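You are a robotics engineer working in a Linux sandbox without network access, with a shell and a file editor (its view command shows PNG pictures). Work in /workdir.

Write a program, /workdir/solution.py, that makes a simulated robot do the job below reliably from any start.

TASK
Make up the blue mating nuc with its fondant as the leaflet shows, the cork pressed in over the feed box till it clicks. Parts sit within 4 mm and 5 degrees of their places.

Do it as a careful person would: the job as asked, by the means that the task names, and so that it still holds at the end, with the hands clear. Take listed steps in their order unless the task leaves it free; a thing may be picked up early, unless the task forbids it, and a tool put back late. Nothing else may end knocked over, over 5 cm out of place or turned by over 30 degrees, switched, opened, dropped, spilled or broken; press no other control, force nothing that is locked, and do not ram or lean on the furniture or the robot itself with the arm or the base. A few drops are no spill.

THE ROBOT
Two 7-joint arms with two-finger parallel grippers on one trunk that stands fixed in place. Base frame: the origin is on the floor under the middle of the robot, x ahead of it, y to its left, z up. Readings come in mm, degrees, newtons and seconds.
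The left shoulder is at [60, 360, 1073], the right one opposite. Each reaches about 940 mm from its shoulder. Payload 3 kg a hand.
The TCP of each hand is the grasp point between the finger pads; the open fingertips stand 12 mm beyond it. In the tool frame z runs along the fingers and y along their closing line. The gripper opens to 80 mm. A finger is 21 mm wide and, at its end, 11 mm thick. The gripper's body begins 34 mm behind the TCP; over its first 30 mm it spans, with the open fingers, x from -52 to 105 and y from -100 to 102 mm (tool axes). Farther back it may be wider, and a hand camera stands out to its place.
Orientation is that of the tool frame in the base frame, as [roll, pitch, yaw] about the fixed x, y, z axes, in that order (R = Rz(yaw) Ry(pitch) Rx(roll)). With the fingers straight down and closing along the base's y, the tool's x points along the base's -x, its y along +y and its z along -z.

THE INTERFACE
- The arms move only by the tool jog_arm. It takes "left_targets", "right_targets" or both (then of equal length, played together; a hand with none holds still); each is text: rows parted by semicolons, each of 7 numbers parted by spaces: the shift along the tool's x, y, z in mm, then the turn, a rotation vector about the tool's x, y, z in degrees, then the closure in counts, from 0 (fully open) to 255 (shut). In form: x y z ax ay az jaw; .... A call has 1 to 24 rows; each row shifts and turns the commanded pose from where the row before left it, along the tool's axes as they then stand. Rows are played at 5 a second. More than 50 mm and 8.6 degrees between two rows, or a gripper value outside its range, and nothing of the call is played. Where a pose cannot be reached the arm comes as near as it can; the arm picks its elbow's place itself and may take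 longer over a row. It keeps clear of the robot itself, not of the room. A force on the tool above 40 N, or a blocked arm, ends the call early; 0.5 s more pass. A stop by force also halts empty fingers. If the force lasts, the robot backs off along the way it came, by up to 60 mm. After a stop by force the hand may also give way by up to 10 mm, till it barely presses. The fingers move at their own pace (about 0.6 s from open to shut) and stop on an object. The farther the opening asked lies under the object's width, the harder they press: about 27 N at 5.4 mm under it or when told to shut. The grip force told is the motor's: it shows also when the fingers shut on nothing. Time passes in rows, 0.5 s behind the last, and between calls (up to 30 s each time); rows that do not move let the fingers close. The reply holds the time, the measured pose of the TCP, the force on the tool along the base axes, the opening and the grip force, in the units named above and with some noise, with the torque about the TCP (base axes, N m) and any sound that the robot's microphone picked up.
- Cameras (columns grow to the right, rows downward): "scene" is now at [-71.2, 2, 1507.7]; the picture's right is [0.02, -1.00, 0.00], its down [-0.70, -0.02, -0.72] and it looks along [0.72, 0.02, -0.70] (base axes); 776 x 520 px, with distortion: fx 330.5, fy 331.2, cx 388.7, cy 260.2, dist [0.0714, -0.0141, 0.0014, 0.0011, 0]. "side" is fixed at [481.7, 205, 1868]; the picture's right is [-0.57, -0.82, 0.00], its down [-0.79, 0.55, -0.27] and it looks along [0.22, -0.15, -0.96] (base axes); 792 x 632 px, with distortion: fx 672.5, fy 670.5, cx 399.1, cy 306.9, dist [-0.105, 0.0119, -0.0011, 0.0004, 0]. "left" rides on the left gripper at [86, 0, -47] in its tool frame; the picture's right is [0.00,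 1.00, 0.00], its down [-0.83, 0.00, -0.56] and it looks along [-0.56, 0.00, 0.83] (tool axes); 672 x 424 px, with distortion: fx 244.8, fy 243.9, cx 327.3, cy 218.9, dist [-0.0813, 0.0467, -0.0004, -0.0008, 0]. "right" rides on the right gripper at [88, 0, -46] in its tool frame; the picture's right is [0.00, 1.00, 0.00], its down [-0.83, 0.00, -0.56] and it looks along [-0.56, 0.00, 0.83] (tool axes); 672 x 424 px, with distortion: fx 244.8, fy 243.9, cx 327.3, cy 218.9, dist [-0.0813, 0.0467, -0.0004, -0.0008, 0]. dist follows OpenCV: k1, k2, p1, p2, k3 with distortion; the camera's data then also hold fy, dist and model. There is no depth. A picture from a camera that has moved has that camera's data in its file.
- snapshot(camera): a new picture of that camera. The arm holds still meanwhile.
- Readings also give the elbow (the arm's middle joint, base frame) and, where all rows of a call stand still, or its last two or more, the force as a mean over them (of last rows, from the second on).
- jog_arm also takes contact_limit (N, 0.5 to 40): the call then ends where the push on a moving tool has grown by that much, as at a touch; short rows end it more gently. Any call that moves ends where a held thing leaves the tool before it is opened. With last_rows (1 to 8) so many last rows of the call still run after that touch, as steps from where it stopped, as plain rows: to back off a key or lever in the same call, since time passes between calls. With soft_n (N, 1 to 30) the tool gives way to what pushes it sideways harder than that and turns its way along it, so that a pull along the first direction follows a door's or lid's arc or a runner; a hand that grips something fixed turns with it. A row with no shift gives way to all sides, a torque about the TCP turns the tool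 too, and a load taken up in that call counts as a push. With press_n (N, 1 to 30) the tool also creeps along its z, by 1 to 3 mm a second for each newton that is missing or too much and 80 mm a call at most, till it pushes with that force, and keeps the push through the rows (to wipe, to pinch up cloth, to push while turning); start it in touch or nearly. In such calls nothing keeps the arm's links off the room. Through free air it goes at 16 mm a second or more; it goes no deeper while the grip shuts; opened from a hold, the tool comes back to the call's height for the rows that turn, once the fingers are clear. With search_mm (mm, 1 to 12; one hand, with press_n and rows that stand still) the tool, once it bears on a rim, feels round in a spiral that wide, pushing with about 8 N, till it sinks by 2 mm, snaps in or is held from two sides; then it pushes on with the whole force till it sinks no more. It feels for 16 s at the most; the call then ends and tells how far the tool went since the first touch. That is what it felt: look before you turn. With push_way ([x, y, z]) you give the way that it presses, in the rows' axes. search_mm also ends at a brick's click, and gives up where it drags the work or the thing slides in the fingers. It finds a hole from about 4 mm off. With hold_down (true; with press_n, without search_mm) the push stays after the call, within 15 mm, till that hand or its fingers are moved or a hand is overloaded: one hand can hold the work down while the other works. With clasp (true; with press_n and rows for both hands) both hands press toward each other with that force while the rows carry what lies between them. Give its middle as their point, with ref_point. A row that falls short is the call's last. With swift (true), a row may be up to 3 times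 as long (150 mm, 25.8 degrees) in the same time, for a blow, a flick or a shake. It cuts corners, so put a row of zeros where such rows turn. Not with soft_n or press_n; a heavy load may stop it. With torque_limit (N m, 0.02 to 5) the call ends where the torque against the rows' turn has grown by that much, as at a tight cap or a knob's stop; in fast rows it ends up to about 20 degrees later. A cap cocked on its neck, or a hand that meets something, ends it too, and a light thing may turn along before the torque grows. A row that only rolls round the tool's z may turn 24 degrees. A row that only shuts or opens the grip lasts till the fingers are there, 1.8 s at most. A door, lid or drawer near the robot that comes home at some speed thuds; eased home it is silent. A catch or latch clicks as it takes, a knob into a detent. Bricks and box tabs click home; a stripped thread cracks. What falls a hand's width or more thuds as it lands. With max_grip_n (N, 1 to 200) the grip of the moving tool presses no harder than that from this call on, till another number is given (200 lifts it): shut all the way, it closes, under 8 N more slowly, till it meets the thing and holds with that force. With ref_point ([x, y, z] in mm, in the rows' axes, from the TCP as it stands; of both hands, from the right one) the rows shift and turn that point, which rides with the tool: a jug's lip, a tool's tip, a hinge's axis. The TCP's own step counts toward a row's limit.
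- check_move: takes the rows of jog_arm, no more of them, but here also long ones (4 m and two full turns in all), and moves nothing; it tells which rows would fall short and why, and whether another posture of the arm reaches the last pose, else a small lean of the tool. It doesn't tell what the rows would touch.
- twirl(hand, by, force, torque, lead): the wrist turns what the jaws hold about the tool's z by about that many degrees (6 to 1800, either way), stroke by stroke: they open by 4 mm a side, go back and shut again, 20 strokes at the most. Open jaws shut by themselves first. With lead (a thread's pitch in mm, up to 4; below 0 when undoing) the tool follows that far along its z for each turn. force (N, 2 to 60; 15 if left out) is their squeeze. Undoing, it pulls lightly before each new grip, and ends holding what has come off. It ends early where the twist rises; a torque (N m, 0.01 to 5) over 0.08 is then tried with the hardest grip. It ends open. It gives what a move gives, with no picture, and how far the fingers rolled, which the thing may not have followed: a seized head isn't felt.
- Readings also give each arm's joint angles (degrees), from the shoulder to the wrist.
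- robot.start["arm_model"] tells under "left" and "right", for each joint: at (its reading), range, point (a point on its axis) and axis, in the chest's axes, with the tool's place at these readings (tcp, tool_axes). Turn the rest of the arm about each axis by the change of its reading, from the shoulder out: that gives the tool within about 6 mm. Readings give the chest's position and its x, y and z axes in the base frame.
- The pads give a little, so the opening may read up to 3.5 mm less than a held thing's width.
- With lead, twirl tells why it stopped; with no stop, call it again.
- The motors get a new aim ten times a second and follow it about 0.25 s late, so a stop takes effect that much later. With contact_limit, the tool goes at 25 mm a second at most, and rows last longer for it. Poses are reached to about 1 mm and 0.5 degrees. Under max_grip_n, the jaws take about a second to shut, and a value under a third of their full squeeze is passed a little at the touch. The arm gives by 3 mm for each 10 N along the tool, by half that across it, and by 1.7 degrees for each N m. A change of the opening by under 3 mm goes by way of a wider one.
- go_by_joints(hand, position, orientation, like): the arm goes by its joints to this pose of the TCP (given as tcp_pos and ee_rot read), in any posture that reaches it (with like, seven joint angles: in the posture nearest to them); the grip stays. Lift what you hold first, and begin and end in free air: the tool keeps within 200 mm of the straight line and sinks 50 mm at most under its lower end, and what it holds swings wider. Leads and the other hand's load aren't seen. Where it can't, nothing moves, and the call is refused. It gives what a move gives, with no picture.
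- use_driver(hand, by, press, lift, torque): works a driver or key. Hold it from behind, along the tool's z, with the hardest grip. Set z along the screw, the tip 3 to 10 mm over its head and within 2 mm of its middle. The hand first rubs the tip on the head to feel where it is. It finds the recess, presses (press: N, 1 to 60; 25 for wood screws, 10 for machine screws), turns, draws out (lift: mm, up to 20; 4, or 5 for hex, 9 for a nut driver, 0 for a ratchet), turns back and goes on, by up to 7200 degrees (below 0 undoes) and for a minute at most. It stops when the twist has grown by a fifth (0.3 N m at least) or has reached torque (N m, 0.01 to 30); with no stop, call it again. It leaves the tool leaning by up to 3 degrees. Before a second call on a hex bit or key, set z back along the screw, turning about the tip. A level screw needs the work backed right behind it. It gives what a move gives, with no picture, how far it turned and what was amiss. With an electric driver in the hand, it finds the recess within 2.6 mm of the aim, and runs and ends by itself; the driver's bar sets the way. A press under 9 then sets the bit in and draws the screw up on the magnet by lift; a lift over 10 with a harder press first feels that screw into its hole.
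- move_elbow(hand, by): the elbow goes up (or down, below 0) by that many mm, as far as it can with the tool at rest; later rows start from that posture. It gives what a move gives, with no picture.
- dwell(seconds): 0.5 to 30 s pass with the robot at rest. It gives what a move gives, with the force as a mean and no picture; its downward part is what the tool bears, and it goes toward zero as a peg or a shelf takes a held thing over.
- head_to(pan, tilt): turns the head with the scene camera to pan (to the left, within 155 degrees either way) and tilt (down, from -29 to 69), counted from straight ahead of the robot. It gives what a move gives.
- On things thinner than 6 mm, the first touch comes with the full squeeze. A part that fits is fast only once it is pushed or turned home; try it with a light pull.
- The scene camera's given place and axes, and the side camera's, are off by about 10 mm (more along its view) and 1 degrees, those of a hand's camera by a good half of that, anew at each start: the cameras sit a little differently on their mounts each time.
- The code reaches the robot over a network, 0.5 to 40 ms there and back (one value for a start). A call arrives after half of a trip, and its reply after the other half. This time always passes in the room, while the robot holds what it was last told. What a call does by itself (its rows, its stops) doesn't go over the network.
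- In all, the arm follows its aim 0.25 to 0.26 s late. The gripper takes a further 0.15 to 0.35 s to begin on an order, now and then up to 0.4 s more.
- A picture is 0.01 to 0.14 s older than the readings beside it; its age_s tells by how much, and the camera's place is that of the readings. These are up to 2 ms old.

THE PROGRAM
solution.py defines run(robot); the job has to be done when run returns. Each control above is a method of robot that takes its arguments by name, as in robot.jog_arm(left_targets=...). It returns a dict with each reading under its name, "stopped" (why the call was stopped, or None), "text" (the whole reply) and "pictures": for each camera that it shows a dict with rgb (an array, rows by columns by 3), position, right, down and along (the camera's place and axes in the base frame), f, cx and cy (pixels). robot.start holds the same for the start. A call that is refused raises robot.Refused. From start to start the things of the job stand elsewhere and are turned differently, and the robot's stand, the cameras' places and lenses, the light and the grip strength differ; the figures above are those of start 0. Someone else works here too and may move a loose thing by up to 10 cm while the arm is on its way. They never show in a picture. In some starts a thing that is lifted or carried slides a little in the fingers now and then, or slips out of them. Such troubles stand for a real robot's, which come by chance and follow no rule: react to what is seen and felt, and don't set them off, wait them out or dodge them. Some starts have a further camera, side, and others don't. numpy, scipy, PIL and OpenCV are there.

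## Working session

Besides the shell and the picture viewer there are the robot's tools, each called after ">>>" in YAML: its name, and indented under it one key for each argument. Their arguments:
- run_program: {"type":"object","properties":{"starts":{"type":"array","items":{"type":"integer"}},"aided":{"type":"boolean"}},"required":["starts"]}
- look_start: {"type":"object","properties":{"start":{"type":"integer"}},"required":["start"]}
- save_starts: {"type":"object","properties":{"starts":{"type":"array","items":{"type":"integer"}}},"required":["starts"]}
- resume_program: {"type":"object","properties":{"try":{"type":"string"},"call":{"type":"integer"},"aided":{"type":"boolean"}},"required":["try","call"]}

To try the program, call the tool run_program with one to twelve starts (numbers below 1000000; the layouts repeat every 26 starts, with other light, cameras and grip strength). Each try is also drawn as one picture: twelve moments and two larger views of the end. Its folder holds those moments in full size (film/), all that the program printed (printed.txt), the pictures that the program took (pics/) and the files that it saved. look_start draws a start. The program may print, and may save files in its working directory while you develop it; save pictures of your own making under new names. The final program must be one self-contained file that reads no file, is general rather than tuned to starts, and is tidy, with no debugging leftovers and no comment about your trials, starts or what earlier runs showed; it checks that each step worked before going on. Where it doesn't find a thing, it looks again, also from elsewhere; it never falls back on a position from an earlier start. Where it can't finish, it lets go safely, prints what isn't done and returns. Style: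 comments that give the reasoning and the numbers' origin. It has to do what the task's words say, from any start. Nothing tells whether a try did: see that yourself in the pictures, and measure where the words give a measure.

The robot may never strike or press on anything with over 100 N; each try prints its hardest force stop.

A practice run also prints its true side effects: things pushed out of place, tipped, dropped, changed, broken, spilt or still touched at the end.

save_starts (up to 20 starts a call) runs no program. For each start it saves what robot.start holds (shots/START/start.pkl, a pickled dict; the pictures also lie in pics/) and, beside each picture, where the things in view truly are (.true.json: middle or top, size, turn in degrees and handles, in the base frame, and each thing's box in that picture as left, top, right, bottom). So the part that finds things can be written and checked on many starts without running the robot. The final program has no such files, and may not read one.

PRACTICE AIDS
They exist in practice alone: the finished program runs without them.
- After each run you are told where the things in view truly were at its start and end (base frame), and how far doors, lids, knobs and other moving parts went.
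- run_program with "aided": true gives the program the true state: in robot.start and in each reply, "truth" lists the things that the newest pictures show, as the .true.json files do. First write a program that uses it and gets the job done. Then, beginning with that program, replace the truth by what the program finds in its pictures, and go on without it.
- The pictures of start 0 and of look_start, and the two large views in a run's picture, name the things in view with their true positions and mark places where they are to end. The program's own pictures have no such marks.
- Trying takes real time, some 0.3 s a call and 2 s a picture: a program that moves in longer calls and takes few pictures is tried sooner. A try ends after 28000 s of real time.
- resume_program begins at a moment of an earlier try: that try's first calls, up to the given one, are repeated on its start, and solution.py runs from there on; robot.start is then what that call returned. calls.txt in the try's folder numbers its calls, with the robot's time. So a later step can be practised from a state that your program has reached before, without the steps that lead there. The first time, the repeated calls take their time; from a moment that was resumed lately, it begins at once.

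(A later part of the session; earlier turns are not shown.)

```bash
cd /workdir && cat dev/p7_job.py dev/x_dev.py dev/x_exp.py; cat dev/b.sh dev/build.py dev/lg.sh dev/lib.py dev/v.py
```

```text
# ---------------------------------------------------------------------------
# The job
# ---------------------------------------------------------------------------
class Step:
    """A part, its seat in the frame of its host, and the heights over the seat at which it enters an opening."""

    def __init__(self, thing, host, local, mouths):
        self.thing, self.host, self.local, self.mouths = thing, host, local, mouths

    @property
    def seat(self):
        return self.host.pose @ self.local


class Job:
    def __init__(self, robot):
        self.rig, self.kit = Rig(robot), Kit()
        self.survey = []  # the latest pictures of the whole bench
        self.fresh = False  # whether nothing has been moved since they were taken
        self.shunned = set()  # grips that have failed

    # -- Moving about --------------------------------------------------------
    def travel(self, arm, goal, load=np.zeros((0, 3)), make_way=True):
        """Go to goal over the top of everything; load are the corners of a held thing in the tool frame."""
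        outline = np.vstack([HAND, load])
        # The forearms lead back to their own shoulders, so the arms are clear while the hands keep their order along y.
        mine = arm.sign * goal[1, 3] - np.linalg.norm((outline @ goal[:3, :3].T)[:, :2], axis=1).max()
        if make_way and mine < (arm.sign * apply(arm.other.pose, HAND)[:, 1]).max() + 50:
            self.stand_aside(arm.other)
        ends = [raised(pose, max(0.0, self.kit.cruise - apply(pose, outline)[:, 2].min())) for pose in (arm.aim, goal)]
        way = [ends[0], ends[1], goal]
        if abs(arm.coordinates(ends[0])[5] - arm.coordinates(ends[1])[5]) > 30:
            # Far out there is no reach to spare for turning the hand, so it turns nearer in.
            for end in ends[::-1]:
                away = (end[:3, 3] - arm.shoulder) * [1, 1, 0]
                way.insert(1, shift(*-away * max(0.0, 1 - 720 / norm(away))) @ end)
        if not arm.go(*way, rest=2):
            raise Trouble("the part slipped out" if len(load) and not arm.holding else "the arm was stopped")
        off = six_of(inverse(goal) @ arm.pose)
        if norm(off[:3]) > 10 or norm(off[3:]) > 4:
            log("  short", off, arm.reading("joint angles"))  # dev
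            raise Trouble("the arm does not get there")

    def stand_aside(self, arm):
        self.travel(arm, tool([500, 520 * arm.sign, 1120], -90 * arm.sign), make_way=False)

    def look_from(self, arm, eye, yaw, lean):
        self.travel(arm, camera_at(np.array(eye, float), yaw, lean))
        return arm.snapshot()

    def watch(self, arm, step):
        """Put the arm's camera beside the seat, low enough to see under the hand that works there."""
        seat = step.seat
        yaw = heading(self.kit.nuc.pose) + (0 if arm.sign > 0 else 180)
        back = -turn(z=yaw)[:3, 0]
        # The watching fingers reach 105 mm ahead of their camera; that leaves 85 between the hands.
        eye = seat[:3, 3] + back * (190 + max(100, ((apply(arm.other.pose, HAND) - seat[:3, 3]) @ back).max()))
        eye[2] = max(seat[2, 3] + step.mouths[0] + step.thing.shape.size[2] + 45, self.kit.cruise + 60)
        self.travel(arm, camera_at(eye, yaw, -30), make_way=False)

    # -- Taking stock --------------------------------------------------------
    def overview(self):
        """From 460 mm up, a picture in front of each shoulder shows all of the bench within reach."""
        return [self.look_from(arm, [700, 280 * arm.sign, TABLE + 460], 180, 34) for arm in self.rig.arms]

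    def other_views(self):
        """Nearer pictures, from places that see past whatever hid a thing from the overview."""
        for (x, y, lean), arm in itertools.product(((600, 120, 25), (780, 400, 34), (600, 480, 25), (780, 100, 34)), self.rig.arms):
            yield self.look_from(arm, [x, y * arm.sign, TABLE + 360], 180, lean)

    def calibrate(self):
        """Find the nuc, and measure on it how the cameras sit: each sees it from three sides."""
        nuc = self.kit.nuc
        self.survey = self.overview()
        for view in self.survey:
            view.camera.grey = view.bench_colour()
        for views in itertools.chain([[view] for view in self.survey], ([view] for view in self.other_views())):
            # Before this the edges are a few pixels off, so a lower credit has to do.
            pose, worth = find(self.kit, nuc, views, None)
            log("nuc", pose is not None and six_of(pose), round(worth, 2))  # dev
            if worth > 0.4:
                x, y, z = pose[0, 3], pose[1, 3], TABLE + 300
                close = []
                for arm in self.rig.arms:
                    self.stand_aside(arm.other)
                    close += [self.look_from(arm, [x + 40, y, z], 180, 25),
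                              self.look_from(arm, [x, y + 80 * arm.sign, z], -90 * arm.sign, 0),
                              self.look_from(arm, [x - 80, y, z], 0, 0)]
                pose = calibrate(close, NUC, pose)
                log("cal", six_of(pose), [six_of(a.camera.error) for a in self.rig.arms], min(support([v], NUC, pose) for v in close))  # dev
                if min(support([view], NUC, pose) for view in close) > 0.6:
                    nuc.pose = pose
                    return
        raise Trouble("the nuc is not to be seen")

    def take_stock(self):
        """Find in the survey everything that is not yet built in."""
        kit = self.kit
        last = {thing: thing.pose for thing in kit.things if not thing.placed}
        for thing in kit.things[1:]:
            if not thing.placed:
                thing.pose = thing.base = None
        for thing, pose in last.items():
            self.seek(thing, self.survey, pose)
        self.fresh = True
        show("stock", self.survey, kit, kit.nuc)  # dev

    def seek(self, thing, views, last=None):
        pose, worth = find(self.kit, thing, views, last)
        log("  found", thing.name, pose is not None and six_of(pose)[[0, 1, 5]], round(worth, 2))  # dev
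        if worth > SEEN:
            self.kit.relocate(thing, pose)
        for held in self.kit.known:
            if not held.placed and berth_of(held) is not None:
                held.base = held.holder
        return worth > SEEN

    def search(self, thing):
        """Look from elsewhere for a thing that the survey did not show."""
        if not any(self.seek(thing, [view]) for view in self.other_views()):
            raise Trouble(f"the {thing.name} is not to be seen")

    # -- Taking a part -------------------------------------------------------
    def planner(self, thing, start=None):
        if start is None:
            start = upright(thing.pose) if thing.base is self.kit.block else thing.pose
        return Planner(self.rig.arms, self.kit, thing, start, self.shunned)

    def take(self, thing, plan):
        """Pick the thing up, checking on the way down that it and its neighbours are where they were."""
        kit, arm = self.kit, plan.arm

        def grasp():
            return (upright(thing.pose) if thing.base is kit.block else thing.pose) @ plan.grip.take

        log(" plan", arm.side, arm.coordinates(grasp()), "open", plan.opening, "price", round(plan.price, 1))  # dev
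        arm.opening = plan.opening
        for rise in (kit.cruise - thing.pose[2, 3], 45):
            if rise > 45:
                self.travel(arm, raised(grasp(), rise))
            elif not arm.go(raised(grasp(), rise), step=25, rest=2):
                raise Trouble("the arm was stopped")
            view = arm.snapshot()
            show("take", [view], kit, thing)  # dev
            if not in_place(kit, thing, [view]) or shifted(kit, thing, view):
                raise Trouble(f"the {thing.name} is not where it was")
            for other in kit.known:
                if not self.fresh and other.base is None and norm((other.pose - thing.pose)[:2, 3]) < 300 and gone(kit, other, view):
                    raise Trouble(f"the {other.name} is not where it was")
        self.fresh = False
        self.shunned.add(plan.grip)
        if not arm.shift_to(grasp(), step=5, contact_limit=5):
            raise Trouble("the fingers met something")
        arm.settle(grasp())
        arm.set_opening(0)
        log(" grip", arm.width, arm.reading("grasp_force"), arm.reading("ft_force"))  # dev
        # The pads give by up to 3.5 mm; a grip that has yet to swing in line reads wider.
        if not arm.holding or not -4 < arm.width - plan.grip.width < 5:
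            raise Trouble("the fingers missed it")
        thing.pose = thing.base = None
        if not (arm.go(raised(arm.aim, 30), step=10) and arm.holding):
            raise Trouble("it did not come up")
        self.shunned.discard(plan.grip)

    def draw_nearer(self, thing):
        """Slide a flat thing that is out of reach toward the robot, with the fingertips pressed on it."""
        arm = min(self.rig.arms, key=lambda arm: norm(arm.shoulder - thing.pose[:3, 3]))
        way = (arm.shoulder - thing.pose[:3, 3]) * [1, 1, 0]
        way /= norm(way)
        # The tips go on the line through its middle, so that it does not swivel, and 30 mm in from its edge.
        local = thing.pose[:3, :3].T @ way
        spot = apply(thing.pose, local * np.min((thing.shape.size[:2] / 2 - 30) / np.abs(local[:2] + 1e-9)))
        spot[2] += 36 if thing.shape is ROOF else 5
        yaw = np.degrees(np.arctan2(way[1], way[0]))
        touch = min((tool(spot, yaw, lean) @ shift(z=-TIP) for lean in range(0, 50, 5)), key=arm.strain)
        others, length = self.kit.around(thing), 0
        while length < 110 and min(room(shift(*way * (length + 10)) @ pose, boxes, others) for pose, boxes
                                   in ((thing.pose, thing.shape.boxes), (touch, hand_boxes(30)))) > 10:
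            length += 10
        if not length:
            raise Trouble(f"the {thing.name} is out of reach")
        log(" draw", arm.side, arm.coordinates(touch), length, arm.strain(touch))  # dev
        arm.opening = 30
        self.travel(arm, raised(touch, 35))
        if arm.go(raised(touch, -6), step=3, contact_limit=3):
            raise Trouble(f"the {thing.name} is not where it was")
        arm.go(shift(*way * length) @ arm.aim, step=6, press_n=10, push_way=list(-arm.aim[2, :3]))
        log(" drawn", arm.pose[:3, 3] - touch[:3, 3], arm.reading("ft_force"))  # dev
        arm.go(raised(arm.aim, 40))

    def relay(self, step, planner):
        """Set the part down on the bench in a pose from which a hand can take it to its seat."""
        thing = step.thing
        for place in itertools.islice(free_places(self.kit, thing, self.survey, np.eye(4)), 60):
            if (plan := planner.to(place)) and (onward := self.planner(thing, place).to(step.seat)) and onward.price < 12:
                log(" relay", six_of(place))  # dev
                self.take(thing, plan)
                self.set_down(thing, plan, place @ plan.twin)
                return True
        return False

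    # -- Putting it down -----------------------------------------------------
    def carry(self, thing, plan, pose):
        self.travel(plan.arm, pose @ inverse(plan.hold), apply(plan.hold, corners([thing.shape.bounds])))

    def let_go(self, plan):
        plan.arm.set_opening(plan.grip.width + RELEASE)
        plan.arm.go(raised(plan.arm.aim, 60), step=20, rest=2)

    def set_down(self, thing, plan, pose):
        """Put a held thing on the bench."""
        self.carry(thing, plan, raised(pose, 25))
        down = pose @ inverse(plan.hold)
        last = headroom(down, hand_boxes(plan.grip.width + RELEASE), self.kit.around(thing))
        plan.arm.shift_to(raised(down, last or -1), step=3, contact_limit=3)
        self.let_go(plan)
        thing.pose = pose

    def measure(self, plan, step):
        """See with both cameras where the host stands and how the part hangs in the fingers."""
        kit, arm, thing = self.kit, plan.arm, step.thing
        views = [arm.snapshot(), arm.other.snapshot()]
        thing.pose, worth = pose_in_hand(kit, thing, arm.pose, plan.hold, views)
        plan.hold = inverse(arm.pose) @ thing.pose
        # Cover and roof hide the rim, which is what places the nuc best.
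        found = in_place(kit, step.host, views, 4 if thing.shape in (COVER, ROOF) else 0)
        show("hold", views, kit, thing)  # dev
        thing.pose = None
        return found

    def lower(self, plan, step, offset):
        """Ease the part into its seat, as far as the fingers have room. False if it caught on a rim."""
        arm, foot = plan.arm, plan.hold[:3, 3]
        seated = step.seat @ shift(*offset) @ plan.twin @ inverse(plan.hold)
        last = headroom(seated, hand_boxes(plan.grip.width + RELEASE), self.kit.around(step.thing))
        for mouth in step.mouths:
            # It stops 3 mm over each opening that it enters or is let fall into, to line up.
            over = max(mouth + 3, last)
            if not arm.shift_to(raised(seated, over), foot, step=5, contact_limit=10):
                return False
            arm.settle(raised(seated, over), foot, (0.45, 0.7, 1.2), step.seat[:3, :3])
            if over > last and not arm.go(raised(arm.aim, max(-7, last - over)), step=1.5, contact_limit=4):
                return mouth == 0
        left = arm.pose[2, 3] - seated[2, 3] - last
        if left > 6 and not arm.go(raised(arm.aim, 5 - left), step=5, contact_limit=12):
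            return False
        left = arm.pose[2, 3] - seated[2, 3] - (last or -2)
        if left > 1:
            arm.go(raised(arm.aim, -left), step=1.5, contact_limit=3)
        log("  down", round(last, 1), apply(inverse(step.seat), (arm.pose @ plan.hold)[:3, 3]), arm.reading("ft_force"), arm.width)  # dev
        return arm.pose[2, 3] - seated[2, 3] < last + 3

    def insert(self, plan, step):
        arm, thing = plan.arm, step.thing

        def over():
            return raised(step.seat @ plan.twin, step.mouths[0] + 20)

        self.carry(thing, plan, over())
        self.watch(arm.other, step)
        # Should it catch although freshly measured, it is tried a little to each side.
        for offset in ((0, 0), (0, 0), (0.8, 0), (-0.8, 0), (0, 1.2), (0, -1.2), (1.6, 0), (-1.6, 0)):
            if not self.measure(plan, step):
                raise Trouble(f"the {step.host.name} is not where it was")
            if self.lower(plan, step, offset):
                self.let_go(plan)
                return
            if not arm.holding:
                raise Trouble("the part slipped out")
            arm.shift_to(over() @ inverse(plan.hold), step=15, rest=2)
        raise Trouble("it does not go in")

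    def press(self, arm, step):
        """Push the cork home with the shut fingertips; False unless it is heard to click."""
        top = apply(step.seat, [0, 0, CORK.size[2]])
        touch = tool(top, arm.coordinates(arm.aim)[5]) @ shift(z=-TIP)
        arm.set_opening(0)
        arm.go(raised(touch, 10))
        arm.settle(raised(touch, 10))
        arm.go(raised(arm.aim, -14), step=1.5, contact_limit=3)
        # The arm gives 3 mm for each 10 N, so each step adds about 5 N.
        while arm.reading("ft_force")[2] < 15 + 15 * (not self.rig.clicks) and arm.aim[2, 3] > touch[2, 3] - 18:
            if not arm.go(raised(arm.aim, -2), rest=2):
                break
        log("  pressed", round(arm.pose[2, 3] - touch[2, 3], 1), arm.reading("ft_force"), self.rig.clicks)  # dev
        arm.go(raised(touch, 60), step=20, rest=2)
        arm.set_opening(40)
        return self.rig.clicks > 0

    def seated(self, step, arm):
        """Whether the cameras show the part on its seat. If they show it near by, its pose is noted."""
        kit, thing = self.kit, step.thing
        views = [arm.snapshot(), arm.other.snapshot()]
        pose, worth = pose_near_seat(kit, thing, step.seat, views)
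        off = six_of(inverse(step.seat @ shift(*thing.shape.middle)) @ pose @ shift(*thing.shape.middle))
        log(" placed", off, round(worth, 2))  # dev
        thing.pose = pose if worth > 0.3 else None
        show("done", views, kit, thing)  # dev
        if worth > 0.3 and norm(off[:3]) < 3.8 and norm(off[3:]) < 4.5:
            thing.base = step.host
        return thing.base is step.host

    # -- The steps -----------------------------------------------------------
    def attempt(self, step):
        thing = step.thing
        if thing.pose is None:
            self.search(thing)
        planner = self.planner(thing)
        plan = planner.to(step.seat)
        if not plan or plan.price > 20:
            if thing.shape in (ROOF, COVER) and planner.prices.min() > 8:
                self.draw_nearer(thing)
                self.resurvey()
                return False
            if self.relay(step, planner):
                self.resurvey()
                return False
        if not plan:
            raise Trouble(f"no hand gets at the {thing.name}")
        self.take(thing, plan)
        self.rig.clicks = 0
        self.insert(plan, step)
        if thing is self.kit.cork:
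            self.press(plan.arm, step)
        return self.seated(step, plan.arm)

    def resurvey(self):
        self.survey = self.overview()
        self.take_stock()

    def accomplish(self, step):
        for _ in range(4):
            try:
                if self.attempt(step):
                    return
            except Trouble as trouble:
                log("TROUBLE", step.thing.name, trouble)  # dev
                for arm in self.rig.arms:
                    if arm.opening == 0:
                        if arm.holding and step.thing.pose is None:
                            raise
                        arm.set_opening(min(80, arm.width + 10))
                self.resurvey()
        raise Trouble("it would not go on its seat")

    def run(self):
        kit, nuc = self.kit, self.kit.nuc
        self.calibrate()
        self.take_stock()
        vacated = inverse(kit.block.pose) @ berth_of(kit.gate)
        steps = [Step(kit.gate, nuc, shift(GATE_X, 0, 8), [112]),
                 Step(kit.excluder, kit.block, vacated, [20]),
                 Step(kit.vent, nuc, shift(VENT_X, 0, 50), [70]),
                 Step(kit.excluder, nuc, shift(EXCLUDER_X, 0, FLOOR), [RIM - FLOOR]),
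                 Step(kit.feed_box, nuc, shift(FEED_X, 0, FLOOR), [RIM - FLOOR]),
                 *(Step(block, nuc, shift(FEED_X, y, 16), [RIM - 16]) for block, y in zip(kit.fondant, (23.5, -23.5))),
                 *(Step(frame, nuc, shift(x, 0, 25), [95, 11]) for frame, x in zip(kit.frames, FRAME_XS[::-1])),
                 Step(kit.cover, nuc, shift(z=RIM), [0]),
                 Step(kit.cork, kit.cover, shift(HOLE_X, 0, 0), [5]),
                 Step(kit.roof, nuc, shift(z=111), [30])]
        for step in steps[FIRST:]:
            log("STEP", step.thing.name, "t", self.rig.last["time"])  # dev
            self.accomplish(step)
        for arm in self.rig.arms:
            self.stand_aside(arm)


def run(robot):
    guarded(Job(robot).run)  # dev
import pickle, time
np.set_printoptions(suppress=True, linewidth=200, precision=1)
_N = [0]
FIRST = 0
def log(*a):
    with open('log.txt', 'a') as f: print(*a, file=f)
def show(tag, views, kit, thing):
    _N[0] += 1
    D = []
    for v in views:
        d = dict(v.__dict__); d['rgb'] = v.rgb.astype(np.uint8); d['maps'] = {}; d['camera'] = dict(v.camera.__dict__); D.append(d)
    ix = lambda t: None if t is None else kit.things.index(t)
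    pickle.dump((D, [t.pose for t in kit.things], ix(thing), [ix(t.base) for t in kit.things]), open('v%03d_%s.pkl' % (_N[0], tag), 'wb'))
    log("   [v%d]" % _N[0])
def heard(r):
    odd = [l[:170] for l in r["text"].splitlines() if not l.startswith(("time", "left_", "right_", "chest", "head", "stopped", "hardest", "stops so")) and "joints allow" not in l]
    if odd:
        log("  HEARD", r["time"], odd, r.get("heard"))
def guarded(f):
    import traceback
    try:
        f()
    except Exception as e:
        log(traceback.format_exc()[-700:]); print("CRASH", repr(e))
def run(robot):
    rig = Rig(robot); arm = rig.right; arm.opening = 0
    def where():
        T = robot.snapshot(camera="right")["truth"]
        T = T["things"] if isinstance(T, dict) else T
        f = min([t for t in T if "fondant" in t["name"]], key=lambda t: norm(np.array(t["centre"][:2]) - [635, -140]))
        return np.array(f["centre"], float), f["yaw"]
    yaw0 = arm.coordinates(arm.aim)[5]
    mid = np.array([635.0, -141.0])
    arm.go(shift(*(mid - arm.pose[:2, 3])) @ arm.aim, step=8)
    arm.go(raised(arm.aim, -45), step=3, contact_limit=4)
    arm.set_opening(52); arm.go(raised(arm.aim, 40), rest=2)
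    t0 = where()[1]
    for P, op, dx, dy, dz in ((4, 16, 8, 0, 0), (4, 16, -8, 0, 0), (10, 16, 8, 0, 0), (10, 16, -8, 0, 0), (6, 16, 0, 4, 0), (6, 16, 0, -4, 0), (6, 16, 0, 0, 5), (6, 16, 0, 0, -5), (2, 16, 6, 0, 0), (2, 16, -6, 0, 0)):
        c, t = where()
        if c[2] < 795: log("toppled"); break
        g = tool([c[0], c[1], 842 + TIP], yaw0)
        arm.opening = op; arm.go(raised(g, 25), rest=2); arm.shift_to(raised(g, 5), step=8)
        arm.go(raised(arm.aim, -10), step=1.5, contact_limit=2)
        arm.go(rest=4, press_n=P); p0 = arm.pose
        arm.go(shift(dx, dy) @ arm.aim @ turn(z=dz), step=1, rest=3, press_n=P)
        f = arm.reading("ft_force"); p1 = arm.pose
        arm.go(raised(arm.aim, 20), step=5, rest=2)
        c1, t2 = where()
        log(P, dx, dy, dz, "tool", p1[:3, 3] - p0[:3, 3], f, "->", c1 - c, round(wrap(t2 - t), 1))
_run = run
def run(robot): guarded(lambda: _run(robot))
#!/bin/bash
cd /workdir; python3 dev/build.py p1_geom p2_parts p3_vision p4_robot p5_find p6_plan ${1:-p7_job} x_dev && python3 -c "import solution; solution.Kit()"
import sys
parts=sys.argv[1:]
open('/workdir/solution.py','w').write('\n\n'.join(open(f'/workdir/dev/{p}.py').read().rstrip('\n')+'\n' for p in parts))
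#!/bin/bash
# compact log: lg.sh run [regex-of-start]
grep -v "found\|hardest press\|settle\|^nuc\|^cal" /workdir/runs/$1/log.txt | sed 's/row [0-9]* (.* hand): the force on the tool changed by as[a-z ]*/touch /; s/  */ /g; s/\[ /[/g; s/ \]/]/g' | awk '/^ \[v/{printf " %s",$1; next}{printf "\n%s",$0}' | cut -c1-170
# usage: v.py run_dir n [n...]  -> tmp/a.png with overlays
exec(open('dev/t_load.py').read())
for f in ['p1_geom','p2_parts','p3_vision','p4_robot','p5_find','p6_plan']: exec(open(f'dev/{f}.py').read())
def getv(run,n):
    D,P,k,*B=pickle.load(open((glob.glob(f'runs/{run}*/v{int(n):03d}_*.pkl')+glob.glob(f'runs/{run}*/v{int(n):02d}_*.pkl'))[0],'rb'));V=[]
    for d in D:
        v=View.__new__(View);v.__dict__.update(d);v.rgb=v.rgb.astype(np.float32);c=Camera();c.__dict__.update(d['camera']);v.camera=c;V.append(v)
    kit=Kit()
    for t,p in zip(kit.things,P): t.pose=p
    if B:
        for t,b in zip(kit.things,B[0]): t.base=None if b is None else kit.things[b]
    return V,kit,kit.things[k]
def overlay(v,kit,th,s=1):
    im=cv2.resize(np.clip(v.rgb*95/v.camera.grey,0,255).astype(np.uint8)[:,:,::-1],None,fx=s,fy=s,interpolation=cv2.INTER_CUBIC).copy()
    for t,col in ((kit.nuc,(0,255,255)),(th,(0,255,0))):
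        if t.pose is None: continue
        idx=v.outline(t.shape,t.pose,kit.around(t))
        for u in v.project(apply(t.pose,t.shape.points[idx])): cv2.circle(im,tuple(np.round(((u+.5)*s-.5)*16).astype(int)),int(8*s**.5),col,-1,cv2.LINE_AA,4)
    return im
def crop(v,kit,th,s=5,w=60,dots=True):
    c=v.project(apply(th.pose,th.shape.middle)).astype(int)
    im=overlay(v,kit,th,s) if dots else cv2.resize(np.clip(v.rgb*95/v.camera.grey,0,255).astype(np.uint8)[:,:,::-1],None,fx=s,fy=s,interpolation=cv2.INTER_CUBIC)
    im=cv2.copyMakeBorder(im,w*s,w*s,w*s,w*s,0)
    return im[c[1]*s:(c[1]+2*w)*s,c[0]*s:(c[0]+2*w)*s]
def montage(ims,n=3,path='tmp/a.png'):
    ims=list(ims)
    while len(ims)%n: ims.append(ims[0]*0)
    cv2.imwrite(path,np.vstack([np.hstack(ims[i:i+n]) for i in range(0,len(ims),n)]))
log=lambda *a: None
# usage: v.py run_dir n [n...]  -> tmp/a.png with overlays
exec(open('dev/t_load.py').read())
for f in ['p1_geom','p2_parts','p3_vision','p4_robot','p5_find','p6_plan']: exec(open(f'dev/{f}.py').read())
def getv(run,n):
    D,P,k,*B=pickle.load(open((glob.glob(f'runs/{run}*/v{int(n):03d}_*.pkl')+glob.glob(f'runs/{run}*/v{int(n):02d}_*.pkl'))[0],'rb'));V=[]
    for d in D:
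        v=View.__new__(View);v.__dict__.update(d);v.rgb=v.rgb.astype(np.float32);c=Camera();c.__dict__.update(d['camera']);v.camera=c;V.append(v)
    kit=Kit()
    for t,p in zip(kit.things,P): t.pose=p
    if B:
        for t,b in zip(kit.things,B[0]): t.base=None if b is None else kit.things[b]
    return V,kit,kit.things[k]
def overlay(v,kit,th,s=1):
    im=cv2.resize(np.clip(v.rgb*95/v.camera.grey,0,255).astype(np.uint8)[:,:,::-1],None,fx=s,fy=s,interpolation=cv2.INTER_CUBIC).copy()
    for t,col in ((kit.nuc,(0,255,255)),(th,(0,255,0))):
        if t.pose is None: continue
        idx=v.outline(t.shape,t.pose,kit.around(t))
        for u in v.project(apply(t.pose,t.shape.points[idx])): cv2.circle(im,tuple(np.round(((u+.5)*s-.5)*16).astype(int)),int(8*s**.5),col,-1,cv2.LINE_AA,4)
    return im
if __name__=='__main__':
    ims=[]
    for n in sys.argv[2:]:
        V,kit,th=getv(sys.argv[1],n); ims+=[overlay(v,kit,th) for v in V]
    if len(ims)%2: ims.append(ims[0]*0)
    cv2.imwrite('tmp/a.png',np.vstack([np.hstack(ims[i:i+2]) for i in range(0,len(ims),2)]))
```

View /workdir/start0/pics/000_side.png

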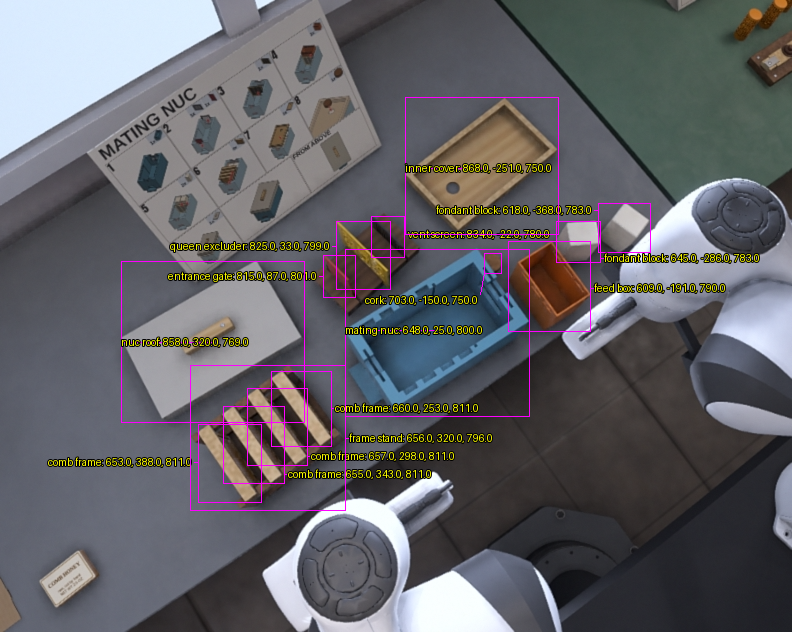

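```bash
cd /workdir && ls runs tmp | head -150; cat runs/014_start104/calls.txt | head -30; dev/lg.sh 014_start104 | head -90
```

```text
runs:
003_start0
004_start0
005_start0
006_start0
007_start0
008_start1
008_start10
008_start18
008_start2
008_start22
008_start3
008_start8
008_start9
009_start11
010_start11
011_start11
012_start30
012_start32
012_start48
012_start50
013_start56
013_start58
013_start74
013_start76
014_start100
014_start101
014_start102
014_start103
014_start104
014_start105
014_start106
014_start107
014_start108
014_start109
014_start110
014_start111
015_start110
016_start110
017_start110

tmp:
a.png
all.png
b.png
c.py
c2.py
c3.py
cal0.pkl
cal008.pkl
dev_v1
h.png
l015.png
l019.png
l022.png
l025.png
lay.png
leaf.png
m.png
o1
o2
p1.txt
p2.txt
r033.png
r036.png
r040.png
r043.png
r047.png
r051.png
reach.py
t.py
t_done.py
t_sh.py
t_stock.py
z.py
1 5.7 s jog_arm
2 6.4 s jog_arm
3 6.4 s snapshot
4 11.9 s jog_arm
5 12.6 s jog_arm
6 12.6 s snapshot
7 18.4 s jog_arm
8 20.7 s jog_arm
9 20.7 s snapshot
10 24.1 s jog_arm
11 24.1 s snapshot
12 27.4 s jog_arm
13 27.5 s snapshot
14 31.0 s jog_arm
15 34.5 s jog_arm
16 34.6 s snapshot
17 37.9 s jog_arm
18 38.0 s snapshot
19 41.3 s jog_arm
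20 41.3 s snapshot
21 65.0 s jog_arm
22 68.5 s jog_arm
23 68.5 s snapshot
24 70.7 s jog_arm
25 70.7 s snapshot
26 73.7 s jog_arm
27 74.8 s jog_arm
28 75.9 s jog_arm
29 77.2 s jog_arm
30 78.6 s jog_arm
 [v1]
STEP entrance gate t 41.3
 plan left [812.4 86.2 847.7 -0. 15. -170.6] open 19 price 4.6 [v2]
 see slotted block [-0.1 -0.3 0.3] 0.92
 see entrance gate [-1.2 -13.4 -1.] 0.72 [v3]
 see slotted block [-0.8 0.7 -0.] 0.93
 see entrance gate [0.2 13.4 1.] 0.82
 grip 2.0 29.6 [-0.2, -0.4, 0.4]
 held [0.7 -0.3 1.1 0. -0.2 0.6] 0.97
 see nuc [0.8 -0.2 -0.] 0.93 [v4]
 down 15.7 [0. -1. 15.5] [0.4, 0.1, -0.6] 2.0
 fits [76 46 56 34 30]
 placed [0. -1.3 -0.3 -0. 0.1 0.8] 0.76 [v5]
STEP queen excluder t 97.1
 plan left [819.7 30.4 843. -0. 25. -170.] open 19 price 2.5 [v6]
 see slotted block [0.7 -0.5 0.] 0.74
 see queen excluder [-0.4 1.8 -0.4] 0.73 [v7]
 see slotted block [-0.3 0.8 0.] 0.89
 see queen excluder [-0.2 -1.8 0.1] 0.91
 grip 2.7 30.2 [-0.3, -0.3, 0.1]
 held [0.3 -0.2 -0.7 0.3 0.4 0.3] 0.89
 see slotted block [-0.2 -0.2 0.] 0.88 [v8]
 STOP left touch [810.6 83.9 843.1] goal [811.8 84. 839.8] [-0.6, -0.1, 0.0]
 down 0.0 [0.1 -0.5 0.9] [-0.6, -0.1, 0.0] 2.7
 fits [95 79 81 75 71]
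 placed [-0. -0.4 -0.1 -0. -0.3 -0.2] 0.95 [v9]
STEP vent screen t 133.2
 plan right [829. -22.3 805. -0. 25. 189.9] open 19 price 10.4 [v10]
 see slotted block [0. -0.1 0.] 0.93
 see vent screen [-3.1 20.6 -0.8] 0.49
 shifted? vent screen [0. -16.] [52. 57.]
TROUBLE vent screen the vent screen is not where it was [v11]
 plan right [829.4 -23.5 805. -0. 25. 189.9] open 19 price 9.6 [v12]
 see slotted block [-0.1 0.4 0.1] 0.94
 see vent screen [-0.9 -12.1 0.1] 0.61
 shifted? vent screen [46. 0.] [61. 4.]
 shifted? vent screen [0. 16.] [61. 68.]
TROUBLE vent screen the vent screen is not where it was [v13]
 plan right [829.5 -23.5 805. 0. 25. 190.] open 19 price 9.7 [v14]
 see slotted block [-0.1 0.3 0.2] 0.85
 see vent screen [-0.7 -6.9 0.2] 0.61
 shifted? vent screen [88. 0.] [61. 16.] [v15]
 see slotted block [-0.2 0.2 -0.2] 0.84
 see vent screen [0.7 6.9 -0.9] 0.81
 grip 2.6 30.1 [1.1, 0.0, 0.9]
 held [1.1 -0.1 -0.1 0.1 -0. 0.2] 0.7
 see nuc [0.9 0. -0.] 0.87 [v16]
 down 21.2 [-0.6 -0.1 20.9] [0.7, -0.3, 0.7] 2.6
 fits [40 51 31 41 33]
 placed [-0.1 0.4 -0.5 -0. -0.1 1.2] 0.41 [v17]
STEP queen excluder t 209.6
 plan left [812.5 83.8 843.6 0. 15. -170.3] open 19 price 1.5 [v18]
 see slotted block [1.1 -0.6 -0.] 0.97
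 see queen excluder [0.1 1.2 0.] 0.99
 shifted? queen excluder [-0. 6.] [99. 99.] [v19]
 see slotted block [-0.4 0.5 0.] 0.96
 see queen excluder [0.1 -0.9 -0.1] 1.0
 grip 2.4 30.0 [0.2, -0.3, 0.2]
 held [0.4 -0.1 0.4 0.1 -0.5 0.1] 0.97
 see nuc [-0.1 -0.1 0.] 0.9 [v20]
 STOP left touch [643. -19.6 850.3] goal [645.2 -18.7 848.5] [0.1, -0.1, 0.4]
 down 0.0 [0.4 -0.2 0.4] [0.1, -0.1, 0.4] 2.4
 fits [81 84 68 60 45]
 placed [1.2 -1.5 0.8 0.1 -0.5 -0.1] 0.82 [v21]
STEP feed box t 248.2
 plan right [608.8 -189.9 832. 0. 0. 177.9] open 80 price 8.6 [v22]
 see feed box [-0.9 0.1 0.1] 0.94 [v23]
 see feed box [-0.1 0.2 0.2] 0.83
 grip 67.6 29.7 [0.5, 0.2, 0.2]
 held [-0.1 0.1 -0.7 0.2 0.1 0.2] 0.88
 see nuc [0.2 -0.1 0.] 0.89 [v24]
 down 29.1 [0.4 0.6 29.8] [0.0, -0.6, -1.3] 67.6
 fits [80 69 57 45 31]
 placed [1.1 1.5 -0.6 -0.3 0. 0.4] 0.81 [v25]
STEP fondant block t 289.5
 plan right [618.6 -367.2 818. 0. 0. 15.8] open 58 price 9.9 [v26]
 see fondant block [-0.6 -1.1 0.2] 0.96 [v27]
 see fondant block [-0.2 0.2 -0.2] 0.94
 grip 42.0 30.2 [-0.6, 0.3, -0.2]
 held [-1.4 -0.3 0. -0.6 1.4 -0.9] 0.77
 see nuc [-0.2 0.2 0.1] 0.89 [v28]
 down 39.5 [0.6 -0. 39.4] [-0.3, 0.0, -2.2] 42.0
 fits [86 68 66 50 41]
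 placed [-1. 3. -0.1 0. 0.1 0.7] 0.86 [v29]
STEP fondant block t 323.3
 plan right [645.9 -284.4 818. 0. 0. 61.4] open 58 price 9.9 [v30]
 see fondant block [-1.8 -0.2 -1.2] 0.92 [v31]
 see fondant block [-0. 0.2 0.1] 0.95
 grip 41.7 30.0 [-0.4, 0.9, 0.8]
 held [-0.1 0. -0.4 0. -0.5 0.3] 0.87
```

View /workdir/tmp/leaf.png

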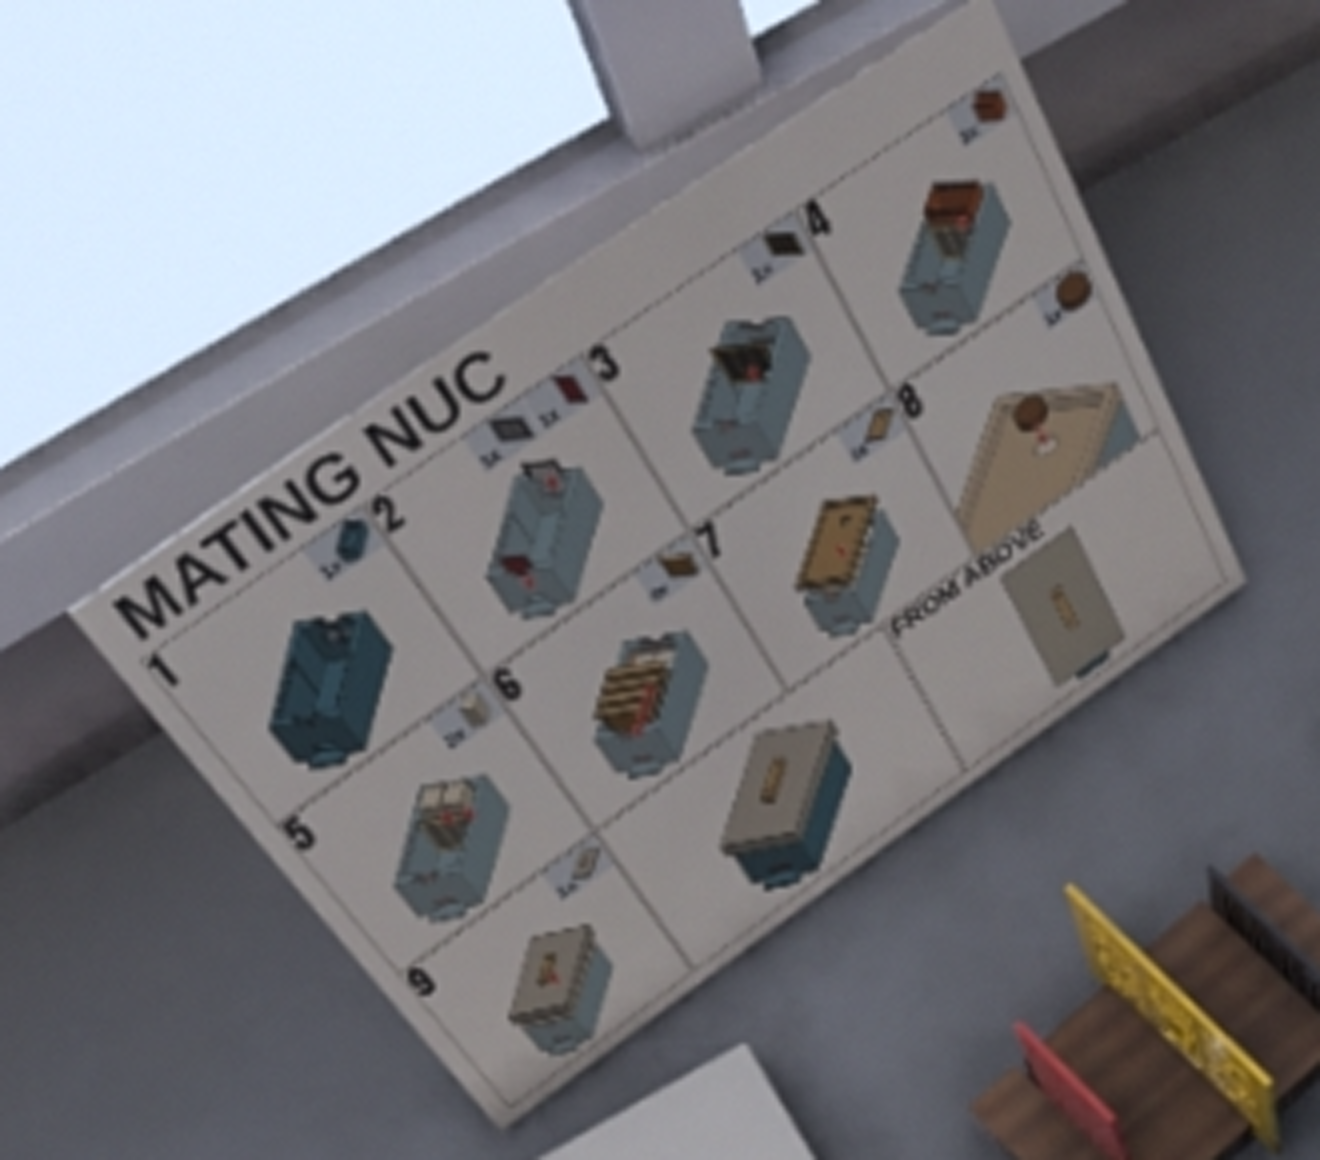

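```bash
cd /workdir && dev/lg.sh 014_start104 | tail -n +90; cat runs/017_start110/log.txt | cut -c1-200 | grep -v STOP | grep -v HEARD
```

```text
 held [-0.1 0. -0.4 0. -0.5 0.3] 0.87
 see nuc [0. -0.1 -0.] 0.89 [v32]
 down 40.0 [-0.1 -0.6 40.] [0.2, -0.2, -3.0] 41.7
 fits [93 66 50 49 44]
 placed [2.7 -0.7 0. 0. 0.2 0.2] 0.93 [v33]
STEP comb frame t 356.9
 plan left [660. 253.5 856. 0. 0. 2.9] open 28 price 6.3 [v34]
 see comb frame [-0.8 -0.1 0.] 0.95
TROUBLE comb frame the slotted block is not where it was [v35]
 plan left [660.4 253.6 856. 0. 0. 2.9] open 28 price 6.3 [v36]
 see comb frame [-1. 0.6 0.] 0.96 [v37]
 see comb frame [-0. -0.2 -0.] 0.99
 grip 19.4 29.5 [-0.2, 0.3, 0.2]
 held [0. -0.1 -0.7 1.2 -0.1 0.] 0.86
 see nuc [0.8 -0.2 -0.] 0.92 [v38]
 down 15.5 [-0. 0.5 15.5] [0.1, 0.4, -0.9] 19.4
 fits [98 54 60 27 20]
 placed [-0.3 -1.1 -0.1 0.1 0.1 -0.1] 0.99 [v39]
STEP comb frame t 418.8
 plan left [658. 298.3 856. 0. 0. 3.] open 28 price 6.4 [v40]
 see comb frame [-0.8 0.6 -0.] 0.96 [v41]
 see comb frame [0.1 -0.4 -0.] 0.98
 grip 19.5 29.6 [0.1, 0.4, 0.3]
 held [-0.9 -0.2 -0.8 1.8 -0.6 0.1] 0.85
 see nuc [0.1 0.2 -0.] 0.89 [v42]
 down 17.1 [0.2 0.6 16.9] [-0.8, -0.3, -0.4] 19.5
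 fits [98 58 57 29 16]
 placed [0.2 -0.6 0. -0.2 0.1 -0.] 0.98 [v43]
STEP comb frame t 453.0
 plan left [655.8 343.8 856. 0. 0. 2.8] open 28 price 6.4 [v44]
 see comb frame [-1. 0.9 0.1] 0.99 [v45]
 see comb frame [-0.3 -0.1 -0.] 0.96
 grip 19.4 29.3 [0.6, -0.3, -0.4]
 held [0.5 0.2 -0.1 -3.7 0.6 0.1] 0.83
 see nuc [0.1 -0.2 0.] 0.9 [v46]
 down 17.3 [-0.3 0.4 17.3] [0.1, -0.1, -0.9] 19.4
 fits [99 64 57 34 27]
 placed [-0.1 -1.3 -0.1 0.1 0.2 0.] 0.99 [v47]
STEP comb frame t 487.1
 plan left [653.2 388.4 856. 0. 0. 2.9] open 36 price 3.9 [v48]
 see comb frame [-1. 0.2 -0.] 0.97 [v49]
 see comb frame [-0. 0.1 0.] 0.98
 grip 19.5 29.4 [0.8, 0.1, -0.7]
 held [0.2 0.2 -0. -4. 0.8 0.1] 0.89
 see nuc [0. -0.1 0.] 0.91 [v50]
 down 17.4 [0.1 0.3 18.] [0.6, 0.0, -0.3] 19.5
 fits [98 65 60 32 14]
 placed [-0. 0.3 -0.2 0. 0.1 -0.] 0.99 [v51]
STEP inner cover t 526.1
 plan right [803.1 -256.9 759. 0. 0. -83.9] open 26 price 1.4 [v52]
 see inner cover [-0.8 0.5 -0.] 0.99 [v53]
 see inner cover [-0.7 -0.2 0.] 0.72
 grip 9.4 30.4 [0.8, 0.2, 0.5]
 HEARD 550.4 ['right hand out of reach, approached as far as the arm can: row 3 (row 3: joint 1 at its end (1 is at the shoulder); short by 25.0 mm and 0.0 degrees)'] Non
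 short [11.7 23.5 -11.3 0.1 0.1 -0.1] [163.7, -84.4, -90.4, 76.6, -84.6, 90.9, -28.3]
TROUBLE inner cover the arm does not get there

 File "solution.py", line 1427, in accomplish
 if self.attempt(step):
 ~~~~~~~~~~~~^^^^^^
 File "solution.py", line 1415, in attempt
 self.insert(plan, step)
 ~~~~~~~~~~~^^^^^^^^^^^^
 File "solution.py", line 1352, in insert
 self.carry(thing, plan, over())
 ~~~~~~~~~~^^^^^^^^^^^^^^^^^^^^^
 File "solution.py", line 1297, in carry
 self.travel(plan.arm, pose @ inverse(plan.hold), apply(plan.hold, corners([thing.shape.bounds])))
 ~~~~~~~~~~~^^^^^^^^^^^^^^^^^^^^^^^^^^^^^^^^^^^^^^^^^^^^^^^^^^^^^^^^^^^^^^^^^^^^^^^^^^^^^^^^^^^^^^
 File "solution.py", line 1135, in travel
 raise Trouble("the arm does not get there")
<run_path>.Trouble: the arm does not get there
4 8 0 0 tool [7.5 0.5 0. ] [-1.4, 0.2, 3.4] -> [7. 1. 0.] 0.0
4 -8 0 0 tool [-7.6  0.5 -0.2] [1.1, 0.6, 3.2] -> [-7.  0.  0.] 0.0
10 8 0 0 tool [ 8.4  0.2 -0.2] [-2.8, -0.5, 11.3] -> [9. 1. 0.] 1.0
10 -8 0 0 tool [-6.3 -0.2  0.1] [2.3, 0.3, 9.7] -> [-7.  0.  0.] 0.0
6 0 4 0 tool [0.7 2.7 0. ] [-1.4, -4.1, 7.4] -> [0. 2. 0.] 0.0
6 0 -4 0 tool [ 0.1 -3.1 -0.2] [-0.3, 1.3, 6.2] -> [ 1. -3.  0.] 0.0
6 0 0 5 tool [0.  0.3 0.2] [-0.4, 0.6, 7.5] -> [0. 0. 0.] -4.0
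6 0 0 -5 tool [-0.3  1.3 -0.1] [0.8, 1.0, 5.0] -> [0. 1. 0.] 1.0
2 6 0 0 tool [ 5.7 -0.3  0.3] [-1.0, 0.5, 0.2] -> [5. 0. 0.] 0.0
2 -6 0 0 tool [-6.7 -0.2  0. ] [-1.0, 0.0, 0.3] -> [-6. -1.  0.] 0.0
```

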